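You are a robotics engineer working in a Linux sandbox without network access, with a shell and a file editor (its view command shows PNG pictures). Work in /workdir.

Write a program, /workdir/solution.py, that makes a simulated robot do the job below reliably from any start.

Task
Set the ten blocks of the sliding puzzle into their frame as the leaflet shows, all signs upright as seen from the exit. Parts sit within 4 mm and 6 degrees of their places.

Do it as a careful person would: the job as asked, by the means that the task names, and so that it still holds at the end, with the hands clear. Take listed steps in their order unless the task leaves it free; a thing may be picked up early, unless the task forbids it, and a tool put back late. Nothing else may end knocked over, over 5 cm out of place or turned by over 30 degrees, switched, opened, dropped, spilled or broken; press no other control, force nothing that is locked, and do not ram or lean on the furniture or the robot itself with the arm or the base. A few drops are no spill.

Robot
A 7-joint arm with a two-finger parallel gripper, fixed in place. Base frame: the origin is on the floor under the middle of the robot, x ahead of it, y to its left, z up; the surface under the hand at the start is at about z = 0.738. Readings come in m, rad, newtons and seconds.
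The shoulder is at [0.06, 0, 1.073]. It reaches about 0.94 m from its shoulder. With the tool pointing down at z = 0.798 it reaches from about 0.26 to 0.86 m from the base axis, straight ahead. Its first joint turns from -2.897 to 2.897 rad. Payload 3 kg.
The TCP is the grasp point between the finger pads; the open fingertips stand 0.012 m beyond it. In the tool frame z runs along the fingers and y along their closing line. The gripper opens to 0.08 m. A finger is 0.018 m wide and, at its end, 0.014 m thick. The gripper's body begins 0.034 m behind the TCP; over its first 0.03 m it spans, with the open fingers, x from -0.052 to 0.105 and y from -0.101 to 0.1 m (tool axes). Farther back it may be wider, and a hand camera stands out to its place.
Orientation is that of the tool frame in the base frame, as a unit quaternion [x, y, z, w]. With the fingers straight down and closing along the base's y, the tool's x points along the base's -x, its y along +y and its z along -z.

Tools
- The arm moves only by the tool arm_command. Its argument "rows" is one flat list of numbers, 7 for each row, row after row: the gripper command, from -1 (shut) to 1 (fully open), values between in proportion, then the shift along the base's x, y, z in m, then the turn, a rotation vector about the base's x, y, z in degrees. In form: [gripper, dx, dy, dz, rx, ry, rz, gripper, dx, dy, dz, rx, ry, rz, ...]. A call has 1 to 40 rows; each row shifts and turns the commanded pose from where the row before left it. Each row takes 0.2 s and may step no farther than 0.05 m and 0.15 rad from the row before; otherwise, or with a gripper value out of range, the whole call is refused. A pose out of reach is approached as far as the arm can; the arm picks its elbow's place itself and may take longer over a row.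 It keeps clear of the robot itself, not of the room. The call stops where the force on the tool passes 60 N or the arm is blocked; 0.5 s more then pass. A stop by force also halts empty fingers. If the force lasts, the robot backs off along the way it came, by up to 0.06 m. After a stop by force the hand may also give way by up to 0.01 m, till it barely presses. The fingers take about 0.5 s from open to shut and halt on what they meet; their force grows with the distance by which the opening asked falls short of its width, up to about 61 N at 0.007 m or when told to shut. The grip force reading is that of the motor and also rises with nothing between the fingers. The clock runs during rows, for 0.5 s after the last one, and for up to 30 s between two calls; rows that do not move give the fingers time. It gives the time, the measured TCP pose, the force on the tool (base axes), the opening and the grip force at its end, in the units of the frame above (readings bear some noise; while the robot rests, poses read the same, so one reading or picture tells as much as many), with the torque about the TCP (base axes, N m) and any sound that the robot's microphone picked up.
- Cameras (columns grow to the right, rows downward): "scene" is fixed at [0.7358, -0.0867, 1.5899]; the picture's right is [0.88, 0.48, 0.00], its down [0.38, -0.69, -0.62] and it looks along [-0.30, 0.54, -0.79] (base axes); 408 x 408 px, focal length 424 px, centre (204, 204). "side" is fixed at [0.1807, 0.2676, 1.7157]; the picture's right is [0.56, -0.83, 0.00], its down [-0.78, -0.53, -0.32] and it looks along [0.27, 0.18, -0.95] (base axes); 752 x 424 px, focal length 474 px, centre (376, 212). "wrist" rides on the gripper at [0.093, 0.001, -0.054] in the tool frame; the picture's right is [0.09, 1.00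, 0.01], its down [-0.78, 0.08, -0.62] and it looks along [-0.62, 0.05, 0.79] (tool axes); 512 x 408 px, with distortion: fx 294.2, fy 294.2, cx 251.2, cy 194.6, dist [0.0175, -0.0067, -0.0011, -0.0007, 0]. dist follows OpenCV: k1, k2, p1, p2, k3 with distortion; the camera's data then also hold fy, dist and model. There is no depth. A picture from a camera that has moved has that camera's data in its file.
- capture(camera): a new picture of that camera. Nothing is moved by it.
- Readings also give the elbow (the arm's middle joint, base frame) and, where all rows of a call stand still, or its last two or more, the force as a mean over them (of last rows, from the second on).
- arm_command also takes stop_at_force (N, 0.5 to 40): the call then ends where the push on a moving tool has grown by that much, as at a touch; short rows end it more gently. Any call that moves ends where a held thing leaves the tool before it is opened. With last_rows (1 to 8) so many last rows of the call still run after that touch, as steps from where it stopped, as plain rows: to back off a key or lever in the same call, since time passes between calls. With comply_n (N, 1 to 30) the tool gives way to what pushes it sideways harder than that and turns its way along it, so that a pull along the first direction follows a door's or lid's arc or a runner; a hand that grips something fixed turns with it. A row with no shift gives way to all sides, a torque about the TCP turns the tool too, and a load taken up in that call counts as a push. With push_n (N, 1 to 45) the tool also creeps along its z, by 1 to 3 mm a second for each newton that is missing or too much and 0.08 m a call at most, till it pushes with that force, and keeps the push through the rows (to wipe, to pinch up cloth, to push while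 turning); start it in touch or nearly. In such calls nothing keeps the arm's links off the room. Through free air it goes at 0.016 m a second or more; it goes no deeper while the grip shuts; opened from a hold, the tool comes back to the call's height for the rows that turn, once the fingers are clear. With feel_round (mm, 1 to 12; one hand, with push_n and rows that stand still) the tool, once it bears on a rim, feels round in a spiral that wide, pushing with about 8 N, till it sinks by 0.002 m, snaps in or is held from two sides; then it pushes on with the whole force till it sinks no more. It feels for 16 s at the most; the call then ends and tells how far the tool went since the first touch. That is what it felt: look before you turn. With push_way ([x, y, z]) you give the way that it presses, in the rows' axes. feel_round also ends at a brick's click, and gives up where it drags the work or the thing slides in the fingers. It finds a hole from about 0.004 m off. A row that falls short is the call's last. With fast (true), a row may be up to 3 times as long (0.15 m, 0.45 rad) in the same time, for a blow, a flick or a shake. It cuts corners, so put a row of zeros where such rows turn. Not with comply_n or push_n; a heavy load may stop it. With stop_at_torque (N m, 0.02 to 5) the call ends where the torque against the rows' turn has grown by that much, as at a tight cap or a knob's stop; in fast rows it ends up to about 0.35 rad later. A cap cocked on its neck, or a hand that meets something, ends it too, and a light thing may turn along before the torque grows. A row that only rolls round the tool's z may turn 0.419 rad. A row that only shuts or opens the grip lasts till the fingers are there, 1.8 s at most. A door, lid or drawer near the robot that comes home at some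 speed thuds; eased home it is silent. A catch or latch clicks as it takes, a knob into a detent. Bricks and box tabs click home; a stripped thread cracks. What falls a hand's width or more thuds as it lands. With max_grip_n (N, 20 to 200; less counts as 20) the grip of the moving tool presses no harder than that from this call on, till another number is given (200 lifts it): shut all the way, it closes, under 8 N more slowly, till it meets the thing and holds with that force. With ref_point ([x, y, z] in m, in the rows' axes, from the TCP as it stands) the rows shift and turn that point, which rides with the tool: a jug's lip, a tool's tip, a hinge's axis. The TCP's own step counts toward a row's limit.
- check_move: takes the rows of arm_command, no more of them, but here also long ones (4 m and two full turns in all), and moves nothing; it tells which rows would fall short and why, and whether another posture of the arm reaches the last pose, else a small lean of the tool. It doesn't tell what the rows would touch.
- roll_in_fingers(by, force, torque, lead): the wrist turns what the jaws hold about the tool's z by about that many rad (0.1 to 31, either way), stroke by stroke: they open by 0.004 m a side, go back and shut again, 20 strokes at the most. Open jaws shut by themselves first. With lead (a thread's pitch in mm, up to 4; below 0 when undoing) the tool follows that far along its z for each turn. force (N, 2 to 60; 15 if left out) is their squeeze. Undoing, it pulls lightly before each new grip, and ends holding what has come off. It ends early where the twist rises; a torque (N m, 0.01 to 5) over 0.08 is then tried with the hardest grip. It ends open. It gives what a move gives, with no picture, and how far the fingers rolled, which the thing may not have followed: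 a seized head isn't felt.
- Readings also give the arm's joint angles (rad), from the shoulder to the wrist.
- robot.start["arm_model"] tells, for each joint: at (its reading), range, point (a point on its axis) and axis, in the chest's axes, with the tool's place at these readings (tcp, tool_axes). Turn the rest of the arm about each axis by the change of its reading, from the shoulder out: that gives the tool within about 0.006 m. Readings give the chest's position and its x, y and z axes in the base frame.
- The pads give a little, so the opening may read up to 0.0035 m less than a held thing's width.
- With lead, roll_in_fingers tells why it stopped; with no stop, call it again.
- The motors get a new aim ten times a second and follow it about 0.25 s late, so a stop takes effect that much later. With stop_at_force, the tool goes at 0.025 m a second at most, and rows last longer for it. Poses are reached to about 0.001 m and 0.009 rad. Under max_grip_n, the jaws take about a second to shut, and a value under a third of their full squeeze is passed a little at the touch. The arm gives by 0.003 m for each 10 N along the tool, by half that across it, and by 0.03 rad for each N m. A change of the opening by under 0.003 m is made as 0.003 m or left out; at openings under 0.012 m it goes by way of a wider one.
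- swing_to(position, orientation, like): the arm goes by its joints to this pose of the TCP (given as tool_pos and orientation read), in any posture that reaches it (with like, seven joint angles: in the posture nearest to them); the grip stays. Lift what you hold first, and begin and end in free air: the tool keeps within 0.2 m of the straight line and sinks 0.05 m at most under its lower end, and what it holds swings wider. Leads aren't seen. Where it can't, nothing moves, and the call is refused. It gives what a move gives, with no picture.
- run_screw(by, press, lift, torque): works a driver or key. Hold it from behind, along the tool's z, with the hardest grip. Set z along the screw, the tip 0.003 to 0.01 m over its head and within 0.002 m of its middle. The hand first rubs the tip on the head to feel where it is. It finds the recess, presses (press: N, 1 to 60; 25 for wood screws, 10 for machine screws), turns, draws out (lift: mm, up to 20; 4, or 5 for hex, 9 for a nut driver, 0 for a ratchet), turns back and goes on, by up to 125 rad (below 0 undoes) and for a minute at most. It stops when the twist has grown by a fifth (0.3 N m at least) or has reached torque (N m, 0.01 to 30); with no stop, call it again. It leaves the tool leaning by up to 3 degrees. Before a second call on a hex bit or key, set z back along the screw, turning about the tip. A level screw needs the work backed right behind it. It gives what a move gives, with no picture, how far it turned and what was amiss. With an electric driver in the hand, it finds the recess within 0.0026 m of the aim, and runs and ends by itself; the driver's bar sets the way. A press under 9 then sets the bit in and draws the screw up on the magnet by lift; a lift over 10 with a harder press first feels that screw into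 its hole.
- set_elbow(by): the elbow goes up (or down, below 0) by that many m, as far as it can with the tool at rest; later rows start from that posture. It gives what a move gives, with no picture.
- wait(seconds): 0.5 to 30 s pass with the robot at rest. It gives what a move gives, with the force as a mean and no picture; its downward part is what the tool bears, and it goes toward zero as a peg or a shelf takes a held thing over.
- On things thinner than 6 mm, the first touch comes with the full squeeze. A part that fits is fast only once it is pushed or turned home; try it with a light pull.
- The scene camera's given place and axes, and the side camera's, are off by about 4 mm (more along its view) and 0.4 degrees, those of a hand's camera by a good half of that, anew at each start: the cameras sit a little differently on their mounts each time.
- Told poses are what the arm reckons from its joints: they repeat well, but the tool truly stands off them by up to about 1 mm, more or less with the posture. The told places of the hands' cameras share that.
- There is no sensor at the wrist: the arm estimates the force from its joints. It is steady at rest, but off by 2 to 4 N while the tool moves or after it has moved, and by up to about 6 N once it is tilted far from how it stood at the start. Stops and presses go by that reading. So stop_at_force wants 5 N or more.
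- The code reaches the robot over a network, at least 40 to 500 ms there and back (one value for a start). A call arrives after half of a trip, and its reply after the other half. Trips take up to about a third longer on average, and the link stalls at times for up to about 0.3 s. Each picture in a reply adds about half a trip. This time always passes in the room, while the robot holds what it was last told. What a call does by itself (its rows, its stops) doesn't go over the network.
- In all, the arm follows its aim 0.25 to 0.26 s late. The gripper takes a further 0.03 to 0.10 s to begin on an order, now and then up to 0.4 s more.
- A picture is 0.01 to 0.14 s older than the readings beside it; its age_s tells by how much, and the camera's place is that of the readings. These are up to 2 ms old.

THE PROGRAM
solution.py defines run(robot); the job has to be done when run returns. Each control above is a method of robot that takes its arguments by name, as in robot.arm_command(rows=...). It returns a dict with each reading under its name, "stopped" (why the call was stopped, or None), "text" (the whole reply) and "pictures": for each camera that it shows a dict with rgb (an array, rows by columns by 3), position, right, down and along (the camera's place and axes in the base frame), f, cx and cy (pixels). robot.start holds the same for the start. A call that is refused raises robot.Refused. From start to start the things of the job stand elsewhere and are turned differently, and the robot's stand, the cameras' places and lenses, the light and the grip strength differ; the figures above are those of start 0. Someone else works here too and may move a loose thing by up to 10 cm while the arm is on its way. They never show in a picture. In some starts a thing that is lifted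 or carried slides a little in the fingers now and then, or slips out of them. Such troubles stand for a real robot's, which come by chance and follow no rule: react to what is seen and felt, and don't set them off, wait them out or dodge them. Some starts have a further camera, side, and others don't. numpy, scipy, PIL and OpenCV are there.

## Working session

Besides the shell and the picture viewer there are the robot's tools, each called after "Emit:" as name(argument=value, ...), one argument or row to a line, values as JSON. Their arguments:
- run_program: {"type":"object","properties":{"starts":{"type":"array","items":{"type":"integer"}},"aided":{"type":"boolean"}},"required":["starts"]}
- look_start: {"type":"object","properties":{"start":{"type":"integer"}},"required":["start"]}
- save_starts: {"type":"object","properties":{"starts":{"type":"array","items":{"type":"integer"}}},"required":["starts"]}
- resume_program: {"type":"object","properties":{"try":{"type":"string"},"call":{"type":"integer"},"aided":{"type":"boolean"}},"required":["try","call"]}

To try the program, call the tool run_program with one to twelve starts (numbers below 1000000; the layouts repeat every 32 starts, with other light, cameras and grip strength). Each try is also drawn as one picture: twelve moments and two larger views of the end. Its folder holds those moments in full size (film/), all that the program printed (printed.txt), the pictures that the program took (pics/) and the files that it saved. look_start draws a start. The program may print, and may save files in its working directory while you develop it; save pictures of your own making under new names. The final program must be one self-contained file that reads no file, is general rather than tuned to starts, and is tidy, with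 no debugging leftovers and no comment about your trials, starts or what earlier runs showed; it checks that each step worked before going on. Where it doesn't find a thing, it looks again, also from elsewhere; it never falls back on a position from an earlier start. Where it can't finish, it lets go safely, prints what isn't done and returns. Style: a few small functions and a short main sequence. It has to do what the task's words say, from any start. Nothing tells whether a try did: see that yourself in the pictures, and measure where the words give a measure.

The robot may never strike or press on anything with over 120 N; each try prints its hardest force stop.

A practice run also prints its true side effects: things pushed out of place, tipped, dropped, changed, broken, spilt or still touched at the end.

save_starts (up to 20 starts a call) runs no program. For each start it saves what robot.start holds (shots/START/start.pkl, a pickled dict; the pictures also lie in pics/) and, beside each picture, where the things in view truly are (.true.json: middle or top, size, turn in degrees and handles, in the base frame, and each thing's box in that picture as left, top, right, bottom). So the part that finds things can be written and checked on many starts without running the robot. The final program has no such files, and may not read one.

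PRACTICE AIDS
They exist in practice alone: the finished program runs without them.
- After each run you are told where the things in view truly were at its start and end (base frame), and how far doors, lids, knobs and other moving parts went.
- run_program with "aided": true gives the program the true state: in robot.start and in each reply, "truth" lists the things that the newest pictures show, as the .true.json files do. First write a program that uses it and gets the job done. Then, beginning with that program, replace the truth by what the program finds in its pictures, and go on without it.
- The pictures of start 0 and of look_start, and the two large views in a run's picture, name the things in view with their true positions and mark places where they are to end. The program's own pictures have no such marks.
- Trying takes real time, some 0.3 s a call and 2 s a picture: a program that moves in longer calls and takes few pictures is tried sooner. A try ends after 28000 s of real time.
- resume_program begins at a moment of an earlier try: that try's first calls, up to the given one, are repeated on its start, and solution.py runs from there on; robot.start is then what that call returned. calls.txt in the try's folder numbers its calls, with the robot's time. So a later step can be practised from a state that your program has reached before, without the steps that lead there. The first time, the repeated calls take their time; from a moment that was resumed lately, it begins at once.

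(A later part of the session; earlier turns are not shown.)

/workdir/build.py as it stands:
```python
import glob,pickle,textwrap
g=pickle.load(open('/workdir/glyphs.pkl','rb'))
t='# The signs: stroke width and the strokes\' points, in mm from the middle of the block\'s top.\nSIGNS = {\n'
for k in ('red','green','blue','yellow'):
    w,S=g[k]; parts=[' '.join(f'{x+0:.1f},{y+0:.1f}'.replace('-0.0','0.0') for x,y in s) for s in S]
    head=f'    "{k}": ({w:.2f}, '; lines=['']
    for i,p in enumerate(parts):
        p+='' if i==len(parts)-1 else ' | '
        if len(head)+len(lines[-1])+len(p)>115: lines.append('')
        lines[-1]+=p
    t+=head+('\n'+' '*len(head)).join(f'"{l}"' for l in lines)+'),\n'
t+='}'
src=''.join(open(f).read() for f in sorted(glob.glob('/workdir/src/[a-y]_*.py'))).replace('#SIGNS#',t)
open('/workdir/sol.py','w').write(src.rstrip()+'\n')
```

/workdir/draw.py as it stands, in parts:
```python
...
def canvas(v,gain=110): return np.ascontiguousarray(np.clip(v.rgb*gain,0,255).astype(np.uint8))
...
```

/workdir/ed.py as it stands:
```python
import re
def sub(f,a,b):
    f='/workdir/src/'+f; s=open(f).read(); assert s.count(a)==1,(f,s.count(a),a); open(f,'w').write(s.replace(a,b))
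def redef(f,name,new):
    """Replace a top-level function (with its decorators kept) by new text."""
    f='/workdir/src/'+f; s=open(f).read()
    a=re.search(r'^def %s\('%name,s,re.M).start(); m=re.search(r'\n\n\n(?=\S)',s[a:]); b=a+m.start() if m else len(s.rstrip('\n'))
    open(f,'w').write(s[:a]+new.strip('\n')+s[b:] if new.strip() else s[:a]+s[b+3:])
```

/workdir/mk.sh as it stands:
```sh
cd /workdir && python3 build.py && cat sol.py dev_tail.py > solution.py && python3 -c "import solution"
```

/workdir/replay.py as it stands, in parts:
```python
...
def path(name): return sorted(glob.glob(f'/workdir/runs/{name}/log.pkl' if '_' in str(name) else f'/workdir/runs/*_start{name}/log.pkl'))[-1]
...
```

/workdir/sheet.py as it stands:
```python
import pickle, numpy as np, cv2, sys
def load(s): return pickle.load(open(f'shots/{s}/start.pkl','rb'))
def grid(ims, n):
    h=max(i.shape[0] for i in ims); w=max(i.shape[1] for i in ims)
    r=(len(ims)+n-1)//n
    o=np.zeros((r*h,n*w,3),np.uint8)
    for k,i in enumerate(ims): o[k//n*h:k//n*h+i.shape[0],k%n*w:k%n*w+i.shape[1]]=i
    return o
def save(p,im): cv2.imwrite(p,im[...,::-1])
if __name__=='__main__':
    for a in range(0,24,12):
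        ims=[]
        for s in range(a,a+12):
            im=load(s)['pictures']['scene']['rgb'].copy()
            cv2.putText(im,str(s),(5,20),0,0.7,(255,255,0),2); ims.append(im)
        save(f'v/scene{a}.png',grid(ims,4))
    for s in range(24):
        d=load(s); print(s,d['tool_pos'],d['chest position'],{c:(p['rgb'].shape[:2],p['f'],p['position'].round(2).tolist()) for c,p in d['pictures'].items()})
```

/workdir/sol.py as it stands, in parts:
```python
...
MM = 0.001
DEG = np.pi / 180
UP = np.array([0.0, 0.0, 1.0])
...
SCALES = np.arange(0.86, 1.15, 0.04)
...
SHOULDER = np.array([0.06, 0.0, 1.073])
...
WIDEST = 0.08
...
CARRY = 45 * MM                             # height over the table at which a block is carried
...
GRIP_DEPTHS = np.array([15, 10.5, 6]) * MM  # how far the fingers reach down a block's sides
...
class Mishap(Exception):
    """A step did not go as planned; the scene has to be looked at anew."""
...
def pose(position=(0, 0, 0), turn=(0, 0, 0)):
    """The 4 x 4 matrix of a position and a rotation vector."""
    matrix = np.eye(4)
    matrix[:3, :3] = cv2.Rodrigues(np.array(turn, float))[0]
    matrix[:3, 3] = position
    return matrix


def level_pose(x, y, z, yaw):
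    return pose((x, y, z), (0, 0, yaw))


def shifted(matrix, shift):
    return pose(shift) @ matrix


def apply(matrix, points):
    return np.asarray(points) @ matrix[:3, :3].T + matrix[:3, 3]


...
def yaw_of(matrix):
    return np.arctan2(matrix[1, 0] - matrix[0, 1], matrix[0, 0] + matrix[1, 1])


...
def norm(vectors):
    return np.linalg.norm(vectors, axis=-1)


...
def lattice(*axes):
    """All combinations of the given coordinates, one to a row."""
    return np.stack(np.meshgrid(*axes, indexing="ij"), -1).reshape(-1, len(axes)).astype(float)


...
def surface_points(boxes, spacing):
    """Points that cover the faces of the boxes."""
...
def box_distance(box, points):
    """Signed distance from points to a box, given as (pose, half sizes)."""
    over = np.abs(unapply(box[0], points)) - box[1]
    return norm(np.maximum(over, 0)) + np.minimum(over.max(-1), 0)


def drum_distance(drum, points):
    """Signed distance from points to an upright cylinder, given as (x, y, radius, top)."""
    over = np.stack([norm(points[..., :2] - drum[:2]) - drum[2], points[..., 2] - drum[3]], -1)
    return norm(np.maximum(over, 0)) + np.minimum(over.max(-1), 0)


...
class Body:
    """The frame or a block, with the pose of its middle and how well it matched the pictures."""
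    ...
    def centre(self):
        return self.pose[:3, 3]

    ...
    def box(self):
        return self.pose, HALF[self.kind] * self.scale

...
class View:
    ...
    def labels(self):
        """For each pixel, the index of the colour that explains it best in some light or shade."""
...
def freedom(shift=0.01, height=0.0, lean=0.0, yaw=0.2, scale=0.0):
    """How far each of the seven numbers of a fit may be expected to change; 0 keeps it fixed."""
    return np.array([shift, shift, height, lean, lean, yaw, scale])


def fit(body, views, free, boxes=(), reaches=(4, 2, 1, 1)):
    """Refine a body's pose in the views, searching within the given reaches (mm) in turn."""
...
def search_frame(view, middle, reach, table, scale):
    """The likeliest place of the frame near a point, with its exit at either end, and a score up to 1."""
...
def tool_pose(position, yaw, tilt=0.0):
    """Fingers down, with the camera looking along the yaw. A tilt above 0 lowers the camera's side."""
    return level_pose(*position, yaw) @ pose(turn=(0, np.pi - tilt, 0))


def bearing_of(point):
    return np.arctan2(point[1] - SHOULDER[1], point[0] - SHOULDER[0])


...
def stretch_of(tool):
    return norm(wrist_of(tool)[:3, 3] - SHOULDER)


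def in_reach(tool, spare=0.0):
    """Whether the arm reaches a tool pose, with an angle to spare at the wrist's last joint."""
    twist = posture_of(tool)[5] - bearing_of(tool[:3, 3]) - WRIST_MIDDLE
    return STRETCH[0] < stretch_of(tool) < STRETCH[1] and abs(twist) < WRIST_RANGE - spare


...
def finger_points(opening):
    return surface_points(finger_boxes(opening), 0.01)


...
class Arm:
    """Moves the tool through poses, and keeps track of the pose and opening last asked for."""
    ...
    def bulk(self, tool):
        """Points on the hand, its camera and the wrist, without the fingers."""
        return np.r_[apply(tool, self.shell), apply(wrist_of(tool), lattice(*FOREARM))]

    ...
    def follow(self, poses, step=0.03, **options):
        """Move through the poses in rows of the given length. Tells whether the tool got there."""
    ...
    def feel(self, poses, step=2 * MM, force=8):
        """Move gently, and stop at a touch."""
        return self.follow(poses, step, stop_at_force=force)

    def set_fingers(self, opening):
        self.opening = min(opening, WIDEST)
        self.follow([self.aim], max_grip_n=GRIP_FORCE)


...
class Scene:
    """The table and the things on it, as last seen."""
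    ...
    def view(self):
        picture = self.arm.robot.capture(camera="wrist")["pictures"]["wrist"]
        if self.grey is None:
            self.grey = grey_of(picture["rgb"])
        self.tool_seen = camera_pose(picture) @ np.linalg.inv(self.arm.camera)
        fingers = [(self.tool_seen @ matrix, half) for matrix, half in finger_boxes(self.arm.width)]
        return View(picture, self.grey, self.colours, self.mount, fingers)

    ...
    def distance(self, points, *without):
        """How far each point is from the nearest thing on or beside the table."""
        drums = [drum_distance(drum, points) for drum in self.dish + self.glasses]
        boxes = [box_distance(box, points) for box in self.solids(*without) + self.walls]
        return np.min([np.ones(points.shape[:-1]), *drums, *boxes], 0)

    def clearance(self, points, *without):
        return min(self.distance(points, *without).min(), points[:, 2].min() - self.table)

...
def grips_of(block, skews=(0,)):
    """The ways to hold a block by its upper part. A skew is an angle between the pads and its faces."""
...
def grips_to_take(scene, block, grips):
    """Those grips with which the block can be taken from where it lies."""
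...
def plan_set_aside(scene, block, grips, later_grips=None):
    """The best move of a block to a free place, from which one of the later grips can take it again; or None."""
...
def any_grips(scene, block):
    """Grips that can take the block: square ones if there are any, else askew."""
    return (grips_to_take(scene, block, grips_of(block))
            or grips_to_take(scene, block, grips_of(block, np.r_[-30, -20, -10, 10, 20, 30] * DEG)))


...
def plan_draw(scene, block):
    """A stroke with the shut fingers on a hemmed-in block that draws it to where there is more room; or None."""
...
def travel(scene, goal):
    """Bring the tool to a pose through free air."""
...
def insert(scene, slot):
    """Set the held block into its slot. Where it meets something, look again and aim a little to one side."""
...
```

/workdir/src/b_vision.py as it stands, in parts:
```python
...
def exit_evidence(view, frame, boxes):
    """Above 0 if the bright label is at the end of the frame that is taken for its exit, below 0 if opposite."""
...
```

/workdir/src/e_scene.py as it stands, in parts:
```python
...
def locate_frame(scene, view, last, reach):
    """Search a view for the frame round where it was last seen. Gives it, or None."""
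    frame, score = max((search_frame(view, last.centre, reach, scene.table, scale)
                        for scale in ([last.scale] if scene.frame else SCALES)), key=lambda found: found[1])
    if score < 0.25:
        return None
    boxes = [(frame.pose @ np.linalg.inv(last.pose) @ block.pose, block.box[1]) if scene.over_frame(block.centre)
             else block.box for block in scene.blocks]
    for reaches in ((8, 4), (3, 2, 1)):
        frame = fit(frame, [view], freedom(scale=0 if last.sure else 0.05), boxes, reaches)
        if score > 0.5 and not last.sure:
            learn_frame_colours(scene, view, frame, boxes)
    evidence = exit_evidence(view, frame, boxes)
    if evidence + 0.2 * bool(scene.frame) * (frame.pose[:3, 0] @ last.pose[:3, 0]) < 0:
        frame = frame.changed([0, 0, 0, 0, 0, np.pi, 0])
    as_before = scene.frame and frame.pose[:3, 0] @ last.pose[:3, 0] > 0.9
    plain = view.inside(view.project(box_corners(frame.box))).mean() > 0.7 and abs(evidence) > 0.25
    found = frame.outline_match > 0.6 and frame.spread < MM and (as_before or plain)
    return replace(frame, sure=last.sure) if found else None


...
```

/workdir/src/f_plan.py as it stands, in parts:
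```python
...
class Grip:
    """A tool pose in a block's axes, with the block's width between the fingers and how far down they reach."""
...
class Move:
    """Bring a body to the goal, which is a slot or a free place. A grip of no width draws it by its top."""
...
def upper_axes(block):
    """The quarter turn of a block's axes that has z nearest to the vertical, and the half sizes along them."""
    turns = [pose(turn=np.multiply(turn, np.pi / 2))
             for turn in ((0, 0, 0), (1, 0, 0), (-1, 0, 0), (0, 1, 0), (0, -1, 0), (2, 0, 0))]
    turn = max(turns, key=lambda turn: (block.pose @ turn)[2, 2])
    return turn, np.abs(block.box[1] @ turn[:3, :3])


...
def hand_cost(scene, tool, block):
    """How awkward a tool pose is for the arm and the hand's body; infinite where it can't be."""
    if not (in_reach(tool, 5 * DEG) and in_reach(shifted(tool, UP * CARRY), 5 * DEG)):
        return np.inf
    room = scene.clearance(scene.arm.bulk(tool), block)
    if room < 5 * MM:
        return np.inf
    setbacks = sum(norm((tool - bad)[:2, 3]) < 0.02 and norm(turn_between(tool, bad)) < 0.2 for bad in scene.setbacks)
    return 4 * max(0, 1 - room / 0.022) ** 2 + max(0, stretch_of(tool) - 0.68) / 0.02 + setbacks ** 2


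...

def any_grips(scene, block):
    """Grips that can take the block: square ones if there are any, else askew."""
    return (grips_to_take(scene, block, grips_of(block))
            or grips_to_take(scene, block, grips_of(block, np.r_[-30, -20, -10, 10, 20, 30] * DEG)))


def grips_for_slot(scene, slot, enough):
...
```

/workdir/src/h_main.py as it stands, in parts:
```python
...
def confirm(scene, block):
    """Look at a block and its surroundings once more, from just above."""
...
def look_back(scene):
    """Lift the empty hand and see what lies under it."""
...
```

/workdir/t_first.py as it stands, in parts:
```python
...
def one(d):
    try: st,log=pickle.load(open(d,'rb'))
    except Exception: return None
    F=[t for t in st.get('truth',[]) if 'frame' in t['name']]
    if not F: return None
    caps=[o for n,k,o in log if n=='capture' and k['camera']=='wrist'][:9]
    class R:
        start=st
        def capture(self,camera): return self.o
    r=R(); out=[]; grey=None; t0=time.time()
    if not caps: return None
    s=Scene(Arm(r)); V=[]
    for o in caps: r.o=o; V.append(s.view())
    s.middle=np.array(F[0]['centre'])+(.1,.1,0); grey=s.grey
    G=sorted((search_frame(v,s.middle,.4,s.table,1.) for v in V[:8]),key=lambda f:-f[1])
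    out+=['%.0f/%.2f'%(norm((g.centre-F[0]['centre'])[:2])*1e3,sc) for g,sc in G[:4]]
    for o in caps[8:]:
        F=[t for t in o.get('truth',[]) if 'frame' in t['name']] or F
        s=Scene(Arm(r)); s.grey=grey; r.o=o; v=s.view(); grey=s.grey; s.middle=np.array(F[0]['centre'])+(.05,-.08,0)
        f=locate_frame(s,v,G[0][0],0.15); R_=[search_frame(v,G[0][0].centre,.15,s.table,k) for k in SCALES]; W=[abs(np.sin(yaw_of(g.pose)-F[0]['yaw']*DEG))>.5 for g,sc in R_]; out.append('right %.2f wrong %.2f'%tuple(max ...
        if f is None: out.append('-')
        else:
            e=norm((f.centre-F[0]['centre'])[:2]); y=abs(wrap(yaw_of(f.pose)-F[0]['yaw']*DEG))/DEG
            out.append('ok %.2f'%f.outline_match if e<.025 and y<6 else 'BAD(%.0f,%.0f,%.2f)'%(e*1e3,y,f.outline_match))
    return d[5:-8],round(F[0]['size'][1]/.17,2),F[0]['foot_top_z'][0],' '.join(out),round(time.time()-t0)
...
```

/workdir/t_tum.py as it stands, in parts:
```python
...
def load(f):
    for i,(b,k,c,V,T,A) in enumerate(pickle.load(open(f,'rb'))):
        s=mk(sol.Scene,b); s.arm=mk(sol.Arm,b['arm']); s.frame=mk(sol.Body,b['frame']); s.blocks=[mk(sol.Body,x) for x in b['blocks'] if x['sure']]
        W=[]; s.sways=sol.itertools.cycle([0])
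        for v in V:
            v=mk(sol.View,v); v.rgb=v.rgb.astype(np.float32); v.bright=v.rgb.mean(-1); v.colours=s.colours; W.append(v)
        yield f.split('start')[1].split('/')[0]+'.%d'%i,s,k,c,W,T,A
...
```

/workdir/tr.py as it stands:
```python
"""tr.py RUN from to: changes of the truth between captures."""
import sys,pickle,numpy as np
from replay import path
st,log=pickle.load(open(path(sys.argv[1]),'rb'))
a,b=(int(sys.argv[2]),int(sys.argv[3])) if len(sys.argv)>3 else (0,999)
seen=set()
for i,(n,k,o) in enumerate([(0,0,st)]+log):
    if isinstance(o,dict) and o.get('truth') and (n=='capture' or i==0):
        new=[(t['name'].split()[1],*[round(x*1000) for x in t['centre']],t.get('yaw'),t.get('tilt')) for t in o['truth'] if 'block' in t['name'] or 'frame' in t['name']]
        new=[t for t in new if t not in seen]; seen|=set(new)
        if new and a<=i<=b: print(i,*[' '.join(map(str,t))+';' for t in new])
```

```bash
cd /workdir && export OMP_NUM_THREADS=1; python3 - <<'E'
from ed import *
sub('e_scene.py','''    frame, score = max((search_frame(view, last.centre, reach, scene.table, scale)
                        for scale in ([last.scale] if scene.frame else SCALES)), key=lambda found: found[1])
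''','''    free = freedom(scale=0 if last.sure else 0.05)
    frame, score = max((search_frame(view, last.centre, reach, scene.table, scale)
                        for scale in ([last.scale] if scene.frame else SCALES)),
                       key=lambda found: found[1] + fit(found[0], [view], free, (), (8, 4, 2)).outline_match)
''')
sub('e_scene.py','fit(frame, [view], freedom(scale=0 if last.sure else 0.05), boxes, reaches)','fit(frame, [view], free, boxes, reaches)')
s=open('t_first.py').read()
s=s.replace("for k in SCALES]; W=","for k in SCALES]; R_=[(g,sc+fit(g,[v],freedom(scale=.05),(),(8,4,2)).outline_match) for g,sc in R_]; W=").replace("for g,sc in G[:4]","for g,sc in G[:0]")
open('t_first.py','w').write(s)
E
sh mk.sh; timeout 570 python3 t_first.py | awk '{printf "%s %.2f %s %s; ", substr($1,10), $5-$7, $8, $9}'
```

```text
115 0.37 ok 1.00; 117 0.08 ok 1.00; 116 0.13 ok 1.00; 114 0.77 ok 1.00; 113 0.44 ok 1.00; 112 0.46 ok 1.00; 111 0.19 ok 1.00; 110 0.82 ok 1.00; 109 0.21 ok 1.00; 108 0.76 ok 1.00; 107 0.77 ok 1.00; 106 0.10 ok 1.00; 99 0.15 ok 1.00; 98 0.38 ok 1.00; 97 0.18 ok 1.00; 96 0.16 ok 1.00; 105 0.19 ok 1.00; 104 0.40 ok 1.00; 103 0.18 ok 1.00; 102 0.73 ok 1.00; 101 0.72 ok 1.00; 100 0.49 ok 1.00; 85 0.40 ok 1.00; 84 0.34 ok 1.00; 83 0.12 ok 1.00; 82 0.81 ok 1.00; 81 0.40 ok 1.00; 80 0.43 ok 1.00; 79 0.08 ok 1.00; 78 0.85 ok 1.00; 43 0.78 ok 1.00; 39 0.15 ok 1.00; 37 0.17 ok 1.00; 34 0.07 ok 1.00; 33 0.18 ok 1.00; 48 0.45 ok 1.00; 4 0.75 ok 1.00; 23 0.75 ok 1.00; 22 0.78 ok 1.00; 21 0.12 ok 1.00; 20 0.16 ok 1.00; 2 0.37 ok 1.00; 19 0.38 ok 1.00; 18 0.80 ok 1.00; 17 0.35 ok 1.00; 16 0.46 ok 1.00; 15 0.21 ok 1.00; 
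```

```bash
cd /workdir && export OMP_NUM_THREADS=1; cat > t_mc.py <<'E'
"""How often a block near the places where blocks start can't be taken or drawn."""
import sys,glob,pickle,numpy as np,collections,time
from multiprocessing import Pool
import sol
from sol import *
R=float(sys.argv[1]) if len(sys.argv)>1 else 0.02; N=int(sys.argv[2]) if len(sys.argv)>2 else 12
def cases(f):
    s=pickle.load(open(f,'rb')); rng=np.random.default_rng(1); B=list(s.blocks)
    hard=[b for b in B if norm((b.centre-SHOULDER)[:2])>0.76-R or s.distance(b.centre+UP*.05,s.frame,*B)<0.12+R]
    for b in hard:
        for k in range(N):
            kind=rng.choice(['red','blue','blue','blue','blue','green','yellow','yellow']) if b.kind!='yellow' else 'yellow'
            kind=b.kind if b.kind=='red' or kind=='red' else kind
            a=rng.uniform(0,7); at=b.centre+np.r_[np.cos(a),np.sin(a),0]*R*rng.uniform(.3,1)
            n=Body(str(kind),level_pose(*at,rng.uniform(0,2*np.pi)),b.scale,True)
            s.blocks=[o for o in B if o is not b and norm(o.centre-at)>.1]+[n]
            if s.distance(surface_points([n.box],.01),n).min()<.006 or norm((at-SHOULDER)[:2])>.86: continue
            yield s,n
def one(f):
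    out=[]
    for s,n in cases(f):
        t=time.time()
        r='square' if grips_to_take(s,n,grips_of(n)) else ('odd' if plan_set_aside(s,n,G) else 'noaside') if (G:=any_grips(s,n)) else 'draw' if plan_draw(s,n) else 'NONE'
        d=s.distance(n.centre+UP*.03,s.frame,*s.blocks)
        out.append((r,f[16:-4],n.kind,n.centre[:2].round(3).tolist(),'r %.2f'%norm((n.centre-SHOULDER)[:2]),'glass %.0f'%(1e3*min(drum_distance(g,n.centre) for g in s.glasses+[(9,9,0,0)])),'leaf %.0f'%(1e3*box_distance(s.leaflet[0],n.centre)),'wall %.0f'%(1e3*min([box_distance(w,n.centre) for w in s.walls]+[1])),'%.0fs'%(time.time()-t)))
    return out
if __name__=='__main__':
    with Pool(2) as p: O=sum(p.map(one,sorted(glob.glob('scenes/*.pkl')),1),[])
    print(collections.Counter(o[0] for o in O))
    for o in [o for o in O if o[0] in('NONE','noaside','draw')][:30]: print(*o)
E
time timeout 570 python3 t_mc.py 0.02 10
```

```text
Counter({'square': 1049, 'odd': 20, 'NONE': 5})
NONE 110 yellow [0.728, 0.525] r 0.85 glass 56 leaf 32 wall 571 0s
NONE 110 yellow [0.728, 0.528] r 0.85 glass 59 leaf 30 wall 570 1s
NONE 110 yellow [0.722, 0.516] r 0.84 glass 50 leaf 43 wall 573 1s
NONE 110 blue [0.733, 0.517] r 0.85 glass 47 leaf 35 wall 580 1s
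NONE 110 yellow [0.713, 0.527] r 0.84 glass 64 leaf 40 wall 559 1s
real	2m58.675s
user	5m39.952s
sys	0m0.123s
```

```bash
cd /workdir && export OMP_NUM_THREADS=1; cat > /tmp/a.py <<'E'
import sys; sys.path.insert(0,'/workdir')
from replay import *
import sol,draw,cv2
from sol import *
from sheet import grid,save
V=[]
for name,idx in (('022_start117',8),('022_start106',8),('020_start79',8),('016_start34',8)):
    st,log=pickle.load(open(path(name),'rb')); C=[o for n,k,o in log if n=='capture' and k['camera']=='wrist']; o=C[0]
    F=[t for t in st['truth'] if 'frame' in t['name']][0]
    class R:
        start=st
        def capture(self,camera): return o
    s=Scene(Arm(R())); s.view(); o=C[idx]; v=s.view(); s.middle=np.array(F['centre'])
    lab=v.labels()
    R_=[search_frame(v,s.middle,0.15,s.table,k) for k in SCALES]
    G=[fit(f,[v],freedom(scale=.05),(),(8,4,2)) for f,sc in R_]
    print([(round(k,2),round(yaw_of(f.pose)/DEG),round(float(sc),2),round(float(g.outline_match),2)) for k,(f,sc),g in zip(SCALES.tolist(),R_,G)],F['yaw'])
    pal=np.array([(128,128,128),(255,0,0),(0,255,0),(0,0,255),(255,255,0),(255,200,150),(100,50,0),(0,128,128)],np.uint8)
    im=draw.canvas(v,120); draw.box(im,v,G[0].box,(0,255,0))
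    V.extend([im,pal[lab]])
save('v/a.png',cv2.resize(grid(V,4),None,fx=.8,fy=.8))
E
python3 /tmp/a.py
```

```text
[(0.86, 175, 0.72, 1.0), (0.9, 175, 0.68, 1.0), (0.94, 175, 0.59, 0.75), (0.98, 85, 0.71, 1.0), (1.02, 85, 0.8, 1.0), (1.06, 85, 0.8, 1.0), (1.1, 85, 0.71, 1.0), (1.14, 85, 0.58, 1.0)] 84.0
[(0.86, 40, 0.73, 0.96), (0.9, 40, 0.78, 0.96), (0.94, 40, 0.72, 0.96), (0.98, 40, 0.63, 0.96), (1.02, 135, 0.74, 1.0), (1.06, 130, 0.84, 1.0), (1.1, 130, 0.84, 1.0), (1.14, 130, 0.75, 1.0)] -48.0
[(0.86, 55, 0.48, 1.0), (0.9, 145, 0.41, 0.57), (0.94, 145, 0.49, 1.0), (0.98, 140, 0.57, 1.0), (1.02, 140, 0.55, 1.0), (1.06, 140, 0.48, 1.0), (1.1, 145, 0.4, 1.0), (1.14, 145, 0.36, 0.43)] -38.0
[(0.86, 160, 0.8, 1.0), (0.9, 160, 0.72, 1.0), (0.94, 70, 0.74, 1.0), (0.98, 70, 0.85, 1.0), (1.02, 70, 0.87, 1.0), (1.06, 70, 0.79, 1.0), (1.1, 75, 0.68, 1.0), (1.14, 75, 0.57, 1.0)] -108.0
```

View /workdir/v/a.png

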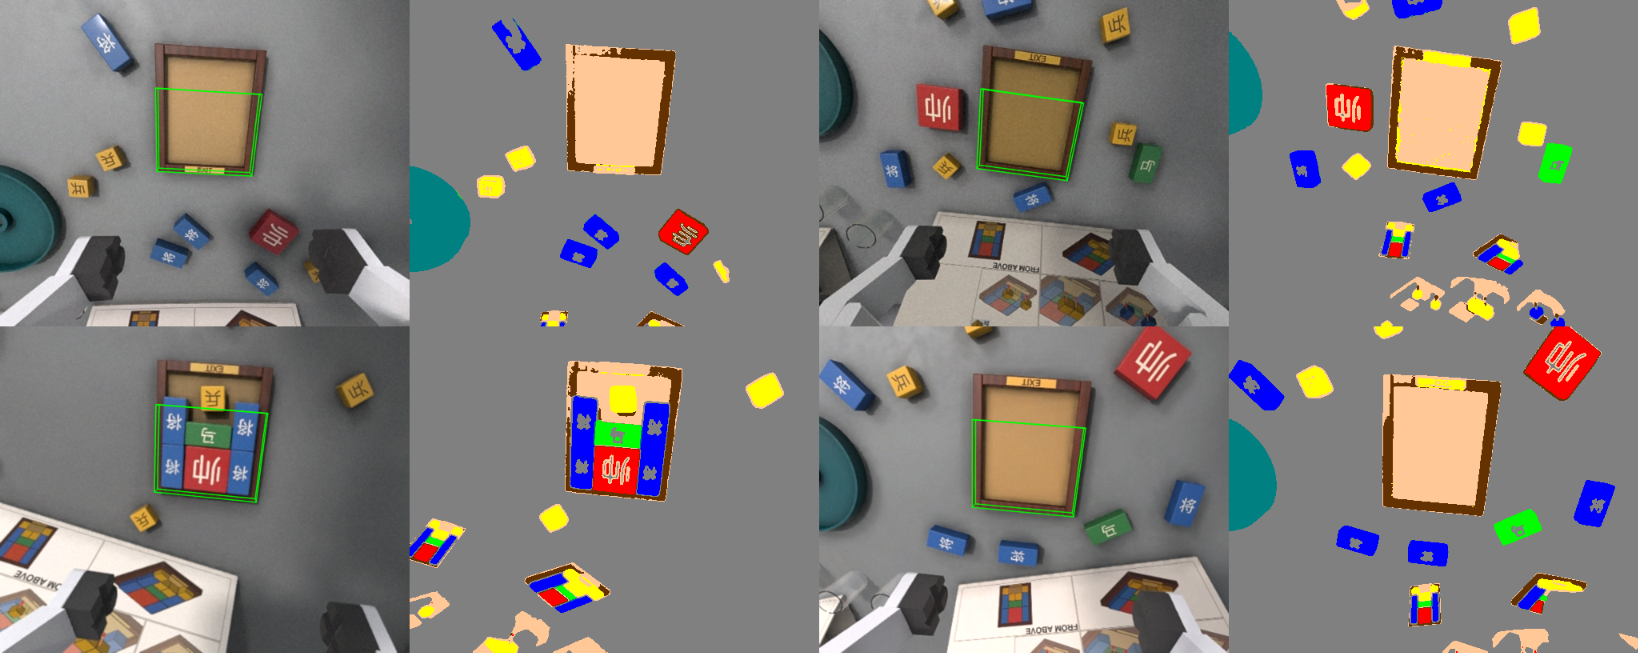

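```bash
cd /workdir && export OMP_NUM_THREADS=1; sed -n '/^def box_outline/,/^def edge_stations/p' src/b_vision.py; python3 - <<'E'
from ed import *
sub('e_scene.py','''    frame, score = max((search_frame(view, last.centre, reach, scene.table, scale)
                        for scale in ([last.scale] if scene.frame else SCALES)),
                       key=lambda found: found[1] + fit(found[0], [view], free, (), (8, 4, 2)).outline_match)
''','''
    def merit(guess):
        fitted = fit(guess[0], [view], free, (), (8, 4, 2))
        return guess[1] + fitted.outline_match + abs(exit_evidence(view, fitted, ())) / 2

    frame, score = max((search_frame(view, last.centre, reach, scene.table, scale)
                        for scale in ([last.scale] if scene.frame else SCALES)), key=merit)
''')
s=open('t_first.py').read()
s=s.replace("R_=[(g,sc+fit(g,[v],freedom(scale=.05),(),(8,4,2)).outline_match) for g,sc in R_]","R_=[(g,sc+h.outline_match+abs(exit_evidence(v,h,()))/2) for g,sc in R_ for h in [fit(g,[v],freedom(scale=.05),(),(8,4,2))]]")
open('t_first.py','w').write(s)
redef('f_plan.py','grips_of','''
def grips_of(block, skews=(0,), rolls=(0,)):
    """The ways to hold a block by its upper part. Skews and rolls are angles between the pads and its faces."""
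    axes, half = upper_axes(block)
    grips = []
    for side, tilt, shift, depth, skew, roll in itertools.product(
            range(4), np.arange(-48, 25, 8) * DEG, (0, -0.55, 0.55), GRIP_DEPTHS * block.scale, skews, rolls):
        length, width = half[side % 2], 2 * half[1 - side % 2] / np.cos(skew) + 0.018 * abs(np.tan(skew))
        if (shift and length < 0.02) or width > WIDEST - 6 * MM or depth - abs(roll) * width / 2 < 5 * MM:
            continue
        lowest = 0.012 * np.cos(tilt) + 0.009 * abs(np.sin(tilt))
        tool = pose(UP * (half[2] - depth), (roll, 0, 0)) @ tool_pose((-0.005 * np.sin(tilt), 0, lowest), 0, tilt)
        tool = axes @ level_pose(0, 0, 0, side * np.pi / 2) @ level_pose(shift * length, 0, 0, skew) @ tool
        cost = (12 if tilt > 0 else 5) * (tilt + 2 * DEG) ** 2 + abs(shift) + (8 * MM / depth) ** 2
        grips.append(Grip(tool, width + abs(roll) * depth, depth, cost + 20 * np.hypot(skew, roll)))
    return grips
''')
redef('f_plan.py','any_grips','''
def any_grips(scene, block):
    """Grips that can take the block: square ones if there are any, else askew."""
    return (grips_to_take(scene, block, grips_of(block))
            or grips_to_take(scene, block, grips_of(block, np.arange(-30, 31, 10) * DEG, np.r_[0, -12, 12] * DEG)))
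''')
E
sh mk.sh; timeout 570 python3 t_first.py | awk '{printf "%s %.2f %s %s; ", substr($1,10), $5-$7, $8, $9}'
```

```text
def box_outline(half, eye):
    """The edges (start, end, outward normal) that bound a bevelled box as the eye sees it."""
    edges = []
    for axis in range(3):
        along = np.eye(3)[axis]
        for signs in itertools.product((-1, 1), repeat=2):
            side = np.insert(signs, axis, 0)
            corner = side * (half - 1.35 * BEVEL)
            facing = side * (eye - corner) - BEVEL
            # A face that is seen at a grazing angle mirrors the room and loses its colour.
            if np.sum(facing > 0) == 1 and np.sort(facing)[2] > 0.2 * norm(np.cross(along, corner - eye)):
                normal = unit(np.cross(along, corner - eye))
                normal *= np.sign(normal @ side)
                reach = along * (half[axis] - 2 * MM)
                edges.append((corner + BEVEL * normal - reach, corner + BEVEL * normal + reach, normal))
    return edges


def edge_stations(view, body, boxes):
115 0.97 ok 1.00; 117 0.68 ok 1.00; 116 0.67 ok 1.00; 114 1.37 ok 1.00; 113 1.00 ok 1.00; 112 1.06 ok 1.00; 111 0.72 ok 1.00; 110 1.42 ok 1.00; 109 0.81 ok 1.00; 108 1.36 ok 1.00; 107 1.32 ok 1.00; 106 0.59 ok 1.00; 99 0.71 ok 1.00; 98 0.94 ok 1.00; 97 0.70 ok 1.00; 96 0.71 ok 1.00; 105 0.76 ok 1.00; 104 0.94 ok 1.00; 103 0.69 ok 1.00; 102 1.33 ok 1.00; 101 1.27 ok 1.00; 100 1.09 ok 1.00; 85 1.00 ok 1.00; 84 0.80 ok 1.00; 83 0.72 ok 1.00; 82 1.41 ok 1.00; 81 1.00 ok 1.00; 80 1.03 ok 1.00; 79 0.60 ok 1.00; 78 1.45 ok 1.00; 43 1.35 ok 1.00; 39 0.73 ok 1.00; 37 0.69 ok 1.00; 34 0.55 ok 1.00; 33 0.67 ok 1.00; 48 1.05 ok 1.00; 4 1.35 ok 1.00; 23 1.29 ok 1.00; 22 1.26 ok 1.00; 21 0.72 ok 1.00; 20 0.72 ok 1.00; 2 0.86 ok 1.00; 19 0.98 ok 1.00; 18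 1.40 ok 1.00; 17 0.94 ok 1.00; 16 1.06 ok 1.00; 15 0.79 ok 1.00; 
```

```bash
cd /workdir && export OMP_NUM_THREADS=1; time timeout 570 python3 t_mc.py 0.1 6
```

```text
Counter({'square': 744, 'odd': 17, 'draw': 1})
draw 107 yellow [0.734, 0.49] r 0.83 glass 54 leaf 44 wall 598 1s
real	2m47.252s
user	5m12.395s
sys	0m0.148s
```

```bash
cd /workdir && export OMP_NUM_THREADS=1; sed -i "s#sorted(glob.glob('scenes/\*.pkl'))#sorted(sum((glob.glob(f'scenes/*{a}.pkl') for a in sys.argv[3:] or ['']),[]))#" t_mc.py; time timeout 570 python3 t_mc.py 0.025 60 110 107; python3 - <<'E'
import pickle,sol
from sol import *
s=pickle.load(open('scenes/022_start110.pkl','rb'))
b=min(s.blocks,key=lambda b:norm(b.centre[:2]-(0.715,0.522)))
G=any_grips(s,b); print(len(G))
for g in G[:8]:
    t=b.pose@g.pose; print(round(g.cost,1),'skew',round((yaw_of(g.pose@pose(turn=(0,np.pi,0)))/DEG+45)%90-45),'roll',round(np.arcsin(t[2,1])/DEG),'tilt',round(np.arcsin(t[2,0])/DEG),round(g.depth*1e3),round(g.width*1e3),round(g.opening*1e3),'room %.0f'%(1e3*s.clearance(s.arm.bulk(t),b)),'%.3f'%stretch_of(t))
E
```

```text
Counter({'square': 600, 'odd': 24, 'NONE': 14})
NONE 110 green [0.719, 0.51] r 0.83 glass 46 leaf 50 wall 574 3s
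NONE 110 blue [0.725, 0.525] r 0.85 glass 57 leaf 34 wall 569 2s
NONE 110 blue [0.724, 0.523] r 0.85 glass 55 leaf 36 wall 570 3s
NONE 110 yellow [0.729, 0.532] r 0.86 glass 63 leaf 26 wall 568 1s
NONE 110 blue [0.716, 0.511] r 0.83 glass 48 leaf 50 wall 571 3s
NONE 110 yellow [0.712, 0.513] r 0.83 glass 52 leaf 52 wall 567 2s
NONE 110 yellow [0.73, 0.533] r 0.86 glass 63 leaf 25 wall 568 1s
NONE 110 yellow [0.728, 0.527] r 0.85 glass 58 leaf 31 wall 570 1s
NONE 110 yellow [0.731, 0.523] r 0.85 glass 53 leaf 31 wall 575 1s
NONE 110 blue [0.717, 0.535] r 0.85 glass 69 leaf 32 wall 557 1s
NONE 110 blue [0.727, 0.515] r 0.84 glass 47 leaf 40 wall 577 2s
NONE 110 green [0.735, 0.508] r 0.84 glass 37 leaf 40 wall 588 2s
NONE 110 blue [0.727, 0.532] r 0.85 glass 63 leaf 28 wall 566 1s
NONE 110 blue [0.724, 0.527] r 0.85 glass 59 leaf 33 wall 567 1s
12
8.2 skew -2 roll -12 tilt 16 10 28 36 room 7 0.685
8.4 skew 10 roll 0 tilt 32 10 30 44 room 5 0.677
9.1 skew -2 roll 12 tilt -16 10 28 36 room 7 0.685
9.3 skew 10 roll 0 tilt 32 6 30 44 room 7 0.677
9.4 skew 8 roll -12 tilt 16 10 32 40 room 8 0.684
10.1 skew -13 roll -12 tilt 23 10 32 40 room 6 0.680
10.3 skew 8 roll 12 tilt -16 10 32 40 room 8 0.684
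10.4 skew 10 roll 0 tilt 40 6 30 44 room 6 0.667
real	2m40.333s
user	4m14.268s
sys	0m0.149s
```

```bash
cd /workdir; sed -n '/^def plan_draw/,/^def plan_push/p' src/f_plan.py; sed -n '/^def draw_block/,/^def slide_frame/p' src/h_main.py; cat stress_tail.py
```

```text
def plan_draw(scene, block):
    """A stroke with the shut fingers on a hemmed-in block that draws it to where there is more room; or None."""
    outline = surface_points([block.box], 5 * MM)
    outline = outline[outline[:, 2] > outline[:, 2].min() + 4 * MM]
    moves = []
    for way in yaw_of(scene.frame.pose) + np.arange(0, 360, 22.5) * DEG:
        shifts = np.arange(0, 31, 3)[:, None] * MM * pose(turn=UP * way)[:3, 0]
        shifts = list(itertools.takewhile(lambda shift: scene.distance(outline + shift, block).min() > -2 * MM, shifts))
        for turn, tilt in itertools.product((-90, 90), (0, -16, -32)) if len(shifts) > 2 else ():
            tool = tool_pose((0, 0, 0), way + turn * DEG, tilt * DEG)
            tips = apply(tool, finger_points(0))
            top = np.r_[block.centre[:2], outline[:, 2].max()] + shifts[1]
            tool = shifted(tool, top - tips[tips[:, 2] < tips[:, 2].min() + MM].mean(0))
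            room = scene.distance(block.centre + shifts[-1], block, scene.frame)
            moves.append(Move(block, Grip(np.linalg.inv(block.pose) @ tool, 0, 0, 0), shifted(block.pose, shifts[-1]),
                              hand_cost(scene, tool, block) - tilt / 16 - room / (4 * MM)))
    return min((move for move in moves if move.cost < np.inf), key=lambda move: move.cost, default=None)


def plan_move(scene, slot):
    """The next move towards filling a slot. Blocks that have tumbled or that lie in the way come first."""
    loose = scene.loose(*COUNT)
    strays = [block for block in loose if scene.over_frame(block.centre) or not resting(scene, block)]
    wanted = [block for block in scene.loose(slot[0]) if resting(scene, block)]
    wanted = [block for block in wanted if block in strays] or wanted
    moves = moves_to_slot(scene, wanted, slot) if wanted and set(strays) <= set(wanted) else []
    if moves:
        return min(moves, key=lambda move: move.cost)
    if not strays and (move := plan_slide(scene, scene.open_slots())):
        return move
    near = [*(block.centre for block in wanted + strays), scene.slot_pose(slot)[:3, 3]]
    close = [block for block in loose if any(0 < norm(block.centre - point) < 0.085 for point in near)]
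    for block in sorted(strays, key=lambda block: -block.centre[2]) + close:
        if move := plan_set_aside(scene, block, any_grips(scene, block)):
            return move
    for block in strays + wanted:
        if not any_grips(scene, block) and (move := plan_draw(scene, block)):
            return move
    raise Mishap(f"the hand can't bring a {slot[0]} block to its place")


def plan_push(scene, slot):
def draw_block(scene, move):
    """Press lightly on a block with the shut fingers and draw it along."""
    arm, start = scene.arm, move.body.pose @ move.grip.pose
    travel(scene, shifted(start, UP * (CARRY - BLOCK_HEIGHT)))
    block = confirm(scene, move.body)
    arm.set_fingers(0)
    if arm.feel([shifted(start, -UP * 6 * MM)], MM, 6):
        raise Mishap(f"the fingers missed the {block.name}")
    arm.follow([shifted(arm.aim, (move.goal - move.body.pose)[:3, 3])], 3 * MM, push_n=8)
    block.pose, block.sure = move.goal, False
    look_back(scene)


def slide_frame(scene, move):

_carry = carry
_st = {}
def carry(scene, goal):
    if 'rng' not in _st or _st['scene'] is not scene:
        _st.update(rng=np.random.default_rng(int(scene.table * 1e7)), n=0, scene=scene)
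    rng, arm = _st['rng'], scene.arm
    if _st['n'] < 4 and scene.over_frame(goal[:3, 3]) and rng.random() < 0.33:
        a, b = posture_of(arm.aim), posture_of(scene.tool_for(goal))
        p = a + (b - a) * rng.random() ** 0.35
        hard = rng.random() < 0.4
        t = tool_pose((*p[:2], scene.table + (0.08 if hard else 0.062)), p[5], -rng.uniform(0.5, 1.0) * hard)
        way = plan_route(scene, t) if travel_room(scene, t) > 0.005 else None
        if way:
            _st['n'] += 1; dev('DROP', hard, scene.held.kind)
            arm.follow(way); arm.set_fingers(arm.width + 0.004); arm.set_fingers(0); check_hold(scene)
    return _carry(scene, goal)
```

```bash
cd /workdir && export OMP_NUM_THREADS=1; python3 - <<'E'
from ed import *
redef('f_plan.py','plan_draw','''
def fingertip_poses(point):
    """Tool poses, upright or leaning towards the robot, that set the shut fingers' tips on a point."""
    for lean, aside, yaw in lattice((0, 15, 28, 40), (-35, 0, 35), np.arange(0, 360, 15)) * DEG:
        tool = pose(turn=-lean * pose(turn=UP * (bearing_of(point) + aside))[:3, 1]) @ tool_pose((0, 0, 0), yaw)
        tips = apply(tool, finger_points(0))
        yield shifted(tool, point - tips[tips[:, 2] < tips[:, 2].min() + MM].mean(0))


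def plan_draw(scene, block):
    """A stroke with the shut fingers on a hemmed-in block that draws it to where there is more room; or None."""
    outline = surface_points([block.box], 5 * MM)
    outline = outline[outline[:, 2] > outline[:, 2].min() + 4 * MM]
    tools = sorted(((hand_cost(scene, tool, block) + 10 * (1 + tool[2, 2]), tool)
                    for tool in fingertip_poses(np.r_[block.centre[:2], outline[:, 2].max()])), key=lambda at: at[0])
    moves = []
    for way in yaw_of(scene.frame.pose) + np.arange(0, 360, 22.5) * DEG:
        shifts = np.arange(0, 37, 3)[:, None] * MM * pose(turn=UP * way)[:3, 0]
        shifts = list(itertools.takewhile(lambda shift: scene.distance(outline + shift, block).min() > -2 * MM, shifts))
        for cost, tool in tools[:12] if len(shifts) > 2 else ():
            goal, grip = shifted(block.pose, shifts[-1]), Grip(np.linalg.inv(block.pose) @ tool, 0, 0, 0)
            room = scene.distance(goal[:3, 3], block, scene.frame) - max(0, norm((goal[:3, 3] - SHOULDER)[:2]) - 0.75)
            moves.append(Move(block, grip, goal, cost + hand_cost(scene, goal @ grip.pose, block) - room / (4 * MM)))
    return min((move for move in moves if move.cost < np.inf), key=lambda move: move.cost, default=None)
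''')
sub('f_plan.py','''    if not (in_reach(tool, 5 * DEG) and in_reach(shifted(tool, UP * CARRY), 5 * DEG)):
        return np.inf
    room = scene.clearance(scene.arm.bulk(tool), block)
''','''    raised = shifted(tool, UP * CARRY)
    if not (in_reach(tool, 5 * DEG) and in_reach(raised, 5 * DEG)):
        return np.inf
    room = scene.clearance(np.r_[scene.arm.bulk(tool), apply(raised, finger_points(WIDEST))], block)
''')
redef('h_main.py','draw_block','''
def draw_block(scene, move):
    """Press lightly on a block with the shut fingers and draw it along."""
    arm, start = scene.arm, move.body.pose @ move.grip.pose
    arm.set_fingers(0)
    travel(scene, shifted(start, UP * CARRY))
    block = confirm(scene, move.body)
    if not arm.feel([shifted(start, UP * 8 * MM)], 4 * MM) or arm.feel([shifted(start, -UP * 8 * MM)], MM, 6):
        raise Mishap(f"the fingers missed the {block.name}")
    arm.follow([shifted(arm.aim, (move.goal - move.body.pose)[:3, 3])], 3 * MM, push_n=8, push_way=[0, 0, -1])
    arm.follow([shifted(arm.aim, UP * CARRY)], 0.012)
    block.pose, block.sure = move.goal, False
    look_back(scene)
''')
E
sh mk.sh; time timeout 570 python3 t_mc.py 0.025 60 110 107
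```

```text
Counter({'square': 600, 'odd': 22, 'draw': 14, 'NONE': 2})
draw 110 green [0.719, 0.51] r 0.83 glass 46 leaf 50 wall 574 4s
draw 110 blue [0.725, 0.525] r 0.85 glass 57 leaf 34 wall 569 3s
draw 110 blue [0.729, 0.509] r 0.84 glass 40 leaf 43 wall 583 3s
draw 110 blue [0.724, 0.523] r 0.85 glass 55 leaf 36 wall 570 4s
draw 110 yellow [0.729, 0.532] r 0.86 glass 63 leaf 26 wall 568 1s
draw 110 blue [0.716, 0.511] r 0.83 glass 48 leaf 50 wall 571 5s
draw 110 yellow [0.712, 0.513] r 0.83 glass 52 leaf 52 wall 567 3s
NONE 110 yellow [0.73, 0.533] r 0.86 glass 63 leaf 25 wall 568 1s
draw 110 yellow [0.728, 0.527] r 0.85 glass 58 leaf 31 wall 570 2s
draw 110 yellow [0.713, 0.513] r 0.83 glass 52 leaf 51 wall 568 2s
draw 110 yellow [0.731, 0.523] r 0.85 glass 53 leaf 31 wall 575 2s
draw 110 blue [0.717, 0.535] r 0.85 glass 69 leaf 32 wall 557 2s
NONE 110 blue [0.727, 0.515] r 0.84 glass 47 leaf 40 wall 577 2s
draw 110 green [0.735, 0.508] r 0.84 glass 37 leaf 40 wall 588 2s
draw 110 blue [0.727, 0.532] r 0.85 glass 63 leaf 28 wall 566 2s
draw 110 blue [0.724, 0.527] r 0.85 glass 59 leaf 33 wall 567 2s
real	3m15.152s
user	5m11.832s
sys	0m0.104s
```

```bash
cd /workdir && sh mk.sh && cat >> solution.py <<'E'
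def any_grips(scene, block): return grips_to_take(scene, block, grips_of(block))
E
```

```text
(no output)
```

Emit:
run_program(
  starts=[110],
  aided=true,
)

```text
start 110: the program ran to its end; ended at 519 s after 233 calls; force stops 0; side effects: none; picture: runs/024_start110/film.png
truly, at the start (base frame, m): puzzle frame middle [0.552, 0.544, 0.753], turned -126.0 degrees; big red block middle [0.663, 0.411, 0.754], turned 32.0 degrees; wide green block middle [0.269, 0.633, 0.754], turned -73.0 degrees; long blue block middle [0.715, 0.522, 0.754], turned 82.0 degrees; long blue block middle [0.399, 0.556, 0.754], turned 112.0 degrees; long blue block middle [0.497, 0.344, 0.754], turned -177.0 degrees; long blue block middle [0.506, 0.441, 0.754], turned -40.0 degrees; small yellow block middle [0.567, 0.388, 0.754], turned -59.0 degrees; small yellow block middle [0.33, 0.465, 0.754], turned 103.0 degrees; small yellow block middle [0.544, 0.267, 0.754], turned -143.0 degrees; small yellow block middle [0.326, 0.717, 0.754], turned -3.0 degrees
truly, at the end (base frame, m): puzzle frame middle [0.552, 0.544, 0.753], turned -126.0 degrees; big red block middle [0.586, 0.522, 0.764], turned -126.0 degrees; wide green block middle [0.553, 0.545, 0.764], turned -126.0 degrees; long blue block middle [0.518, 0.518, 0.764], turned -126.0 degrees; long blue block middle [0.609, 0.554, 0.764], turned -126.0 degrees; long blue block middle [0.562, 0.488, 0.764], turned -126.0 degrees; long blue block middle [0.564, 0.586, 0.764], turned -126.0 degrees; small yellow block middle [0.523, 0.548, 0.764], turned -126.0 degrees; small yellow block middle [0.532, 0.609, 0.764], turned -126.0 degrees; small yellow block middle [0.539, 0.572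, 0.764], turned -126.0 degrees; small yellow block middle [0.486, 0.542, 0.764], turned -126.0 degrees; leaflet middle [0.689, 0.727, 0.877], turned -40.0 degrees; small tea glass middle [0.759, 0.448, 0.772], turned 17.0 degrees; small tea glass middle [0.862, 0.429, 0.772], turned -25.0 degrees; drip dish middle [0.75, 0.23, 0.755], turned -49.0 degrees; small tea glass middle [0.888, 0.305, 0.772], turned -12.0 degrees
Setback: the yellow block slipped out of the fingers.
All ten blocks are in their places.
```

```bash
cd /workdir && python3 chk.py 024; grep -E "ASIDE|MISHAP|STOP" runs/024_start110/dev.txt; python3 tr.py 024_start110 120 175; sh mk.sh
```

```text
024_start110 OK 2.4mm 0deg calls 233 cpu 80 t 519 aside 1
     [190] yellow slipped [196] examine yellow
[47]   STOP stopped in row 21: the force on the tool changed by as much  [-0.4, 1.3, -0.1]
[123] ('blue', 1.5, -0.5) ASIDE blue cost 0.8 tilt -16 depth 0 [0.715 0.521 0.755]
[129]   STOP stopped in row 15: the force on the tool changed by as much  [2.1, 1.5, 0.1]
[190]   STOP stopped in row 12: the held thing left the tool; the command [0.5, 1.1, -1.5]
[190] MISHAP the yellow block slipped out of the fingers
123 red 586 521 764 -126.0 0; blue 609 553 764 -126.0 0; blue 565 585 764 -126.0 0;
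133 blue 684 505 754 82.0 0;
143 blue 517 519 798 -126.0 7;
148 green 553 544 764 -126.0 0; blue 518 518 764 -126.0 0; blue 562 488 764 -126.0 0;
159 yellow 537 570 800 -126.0 0;
164 yellow 539 571 764 -126.0 0;
```

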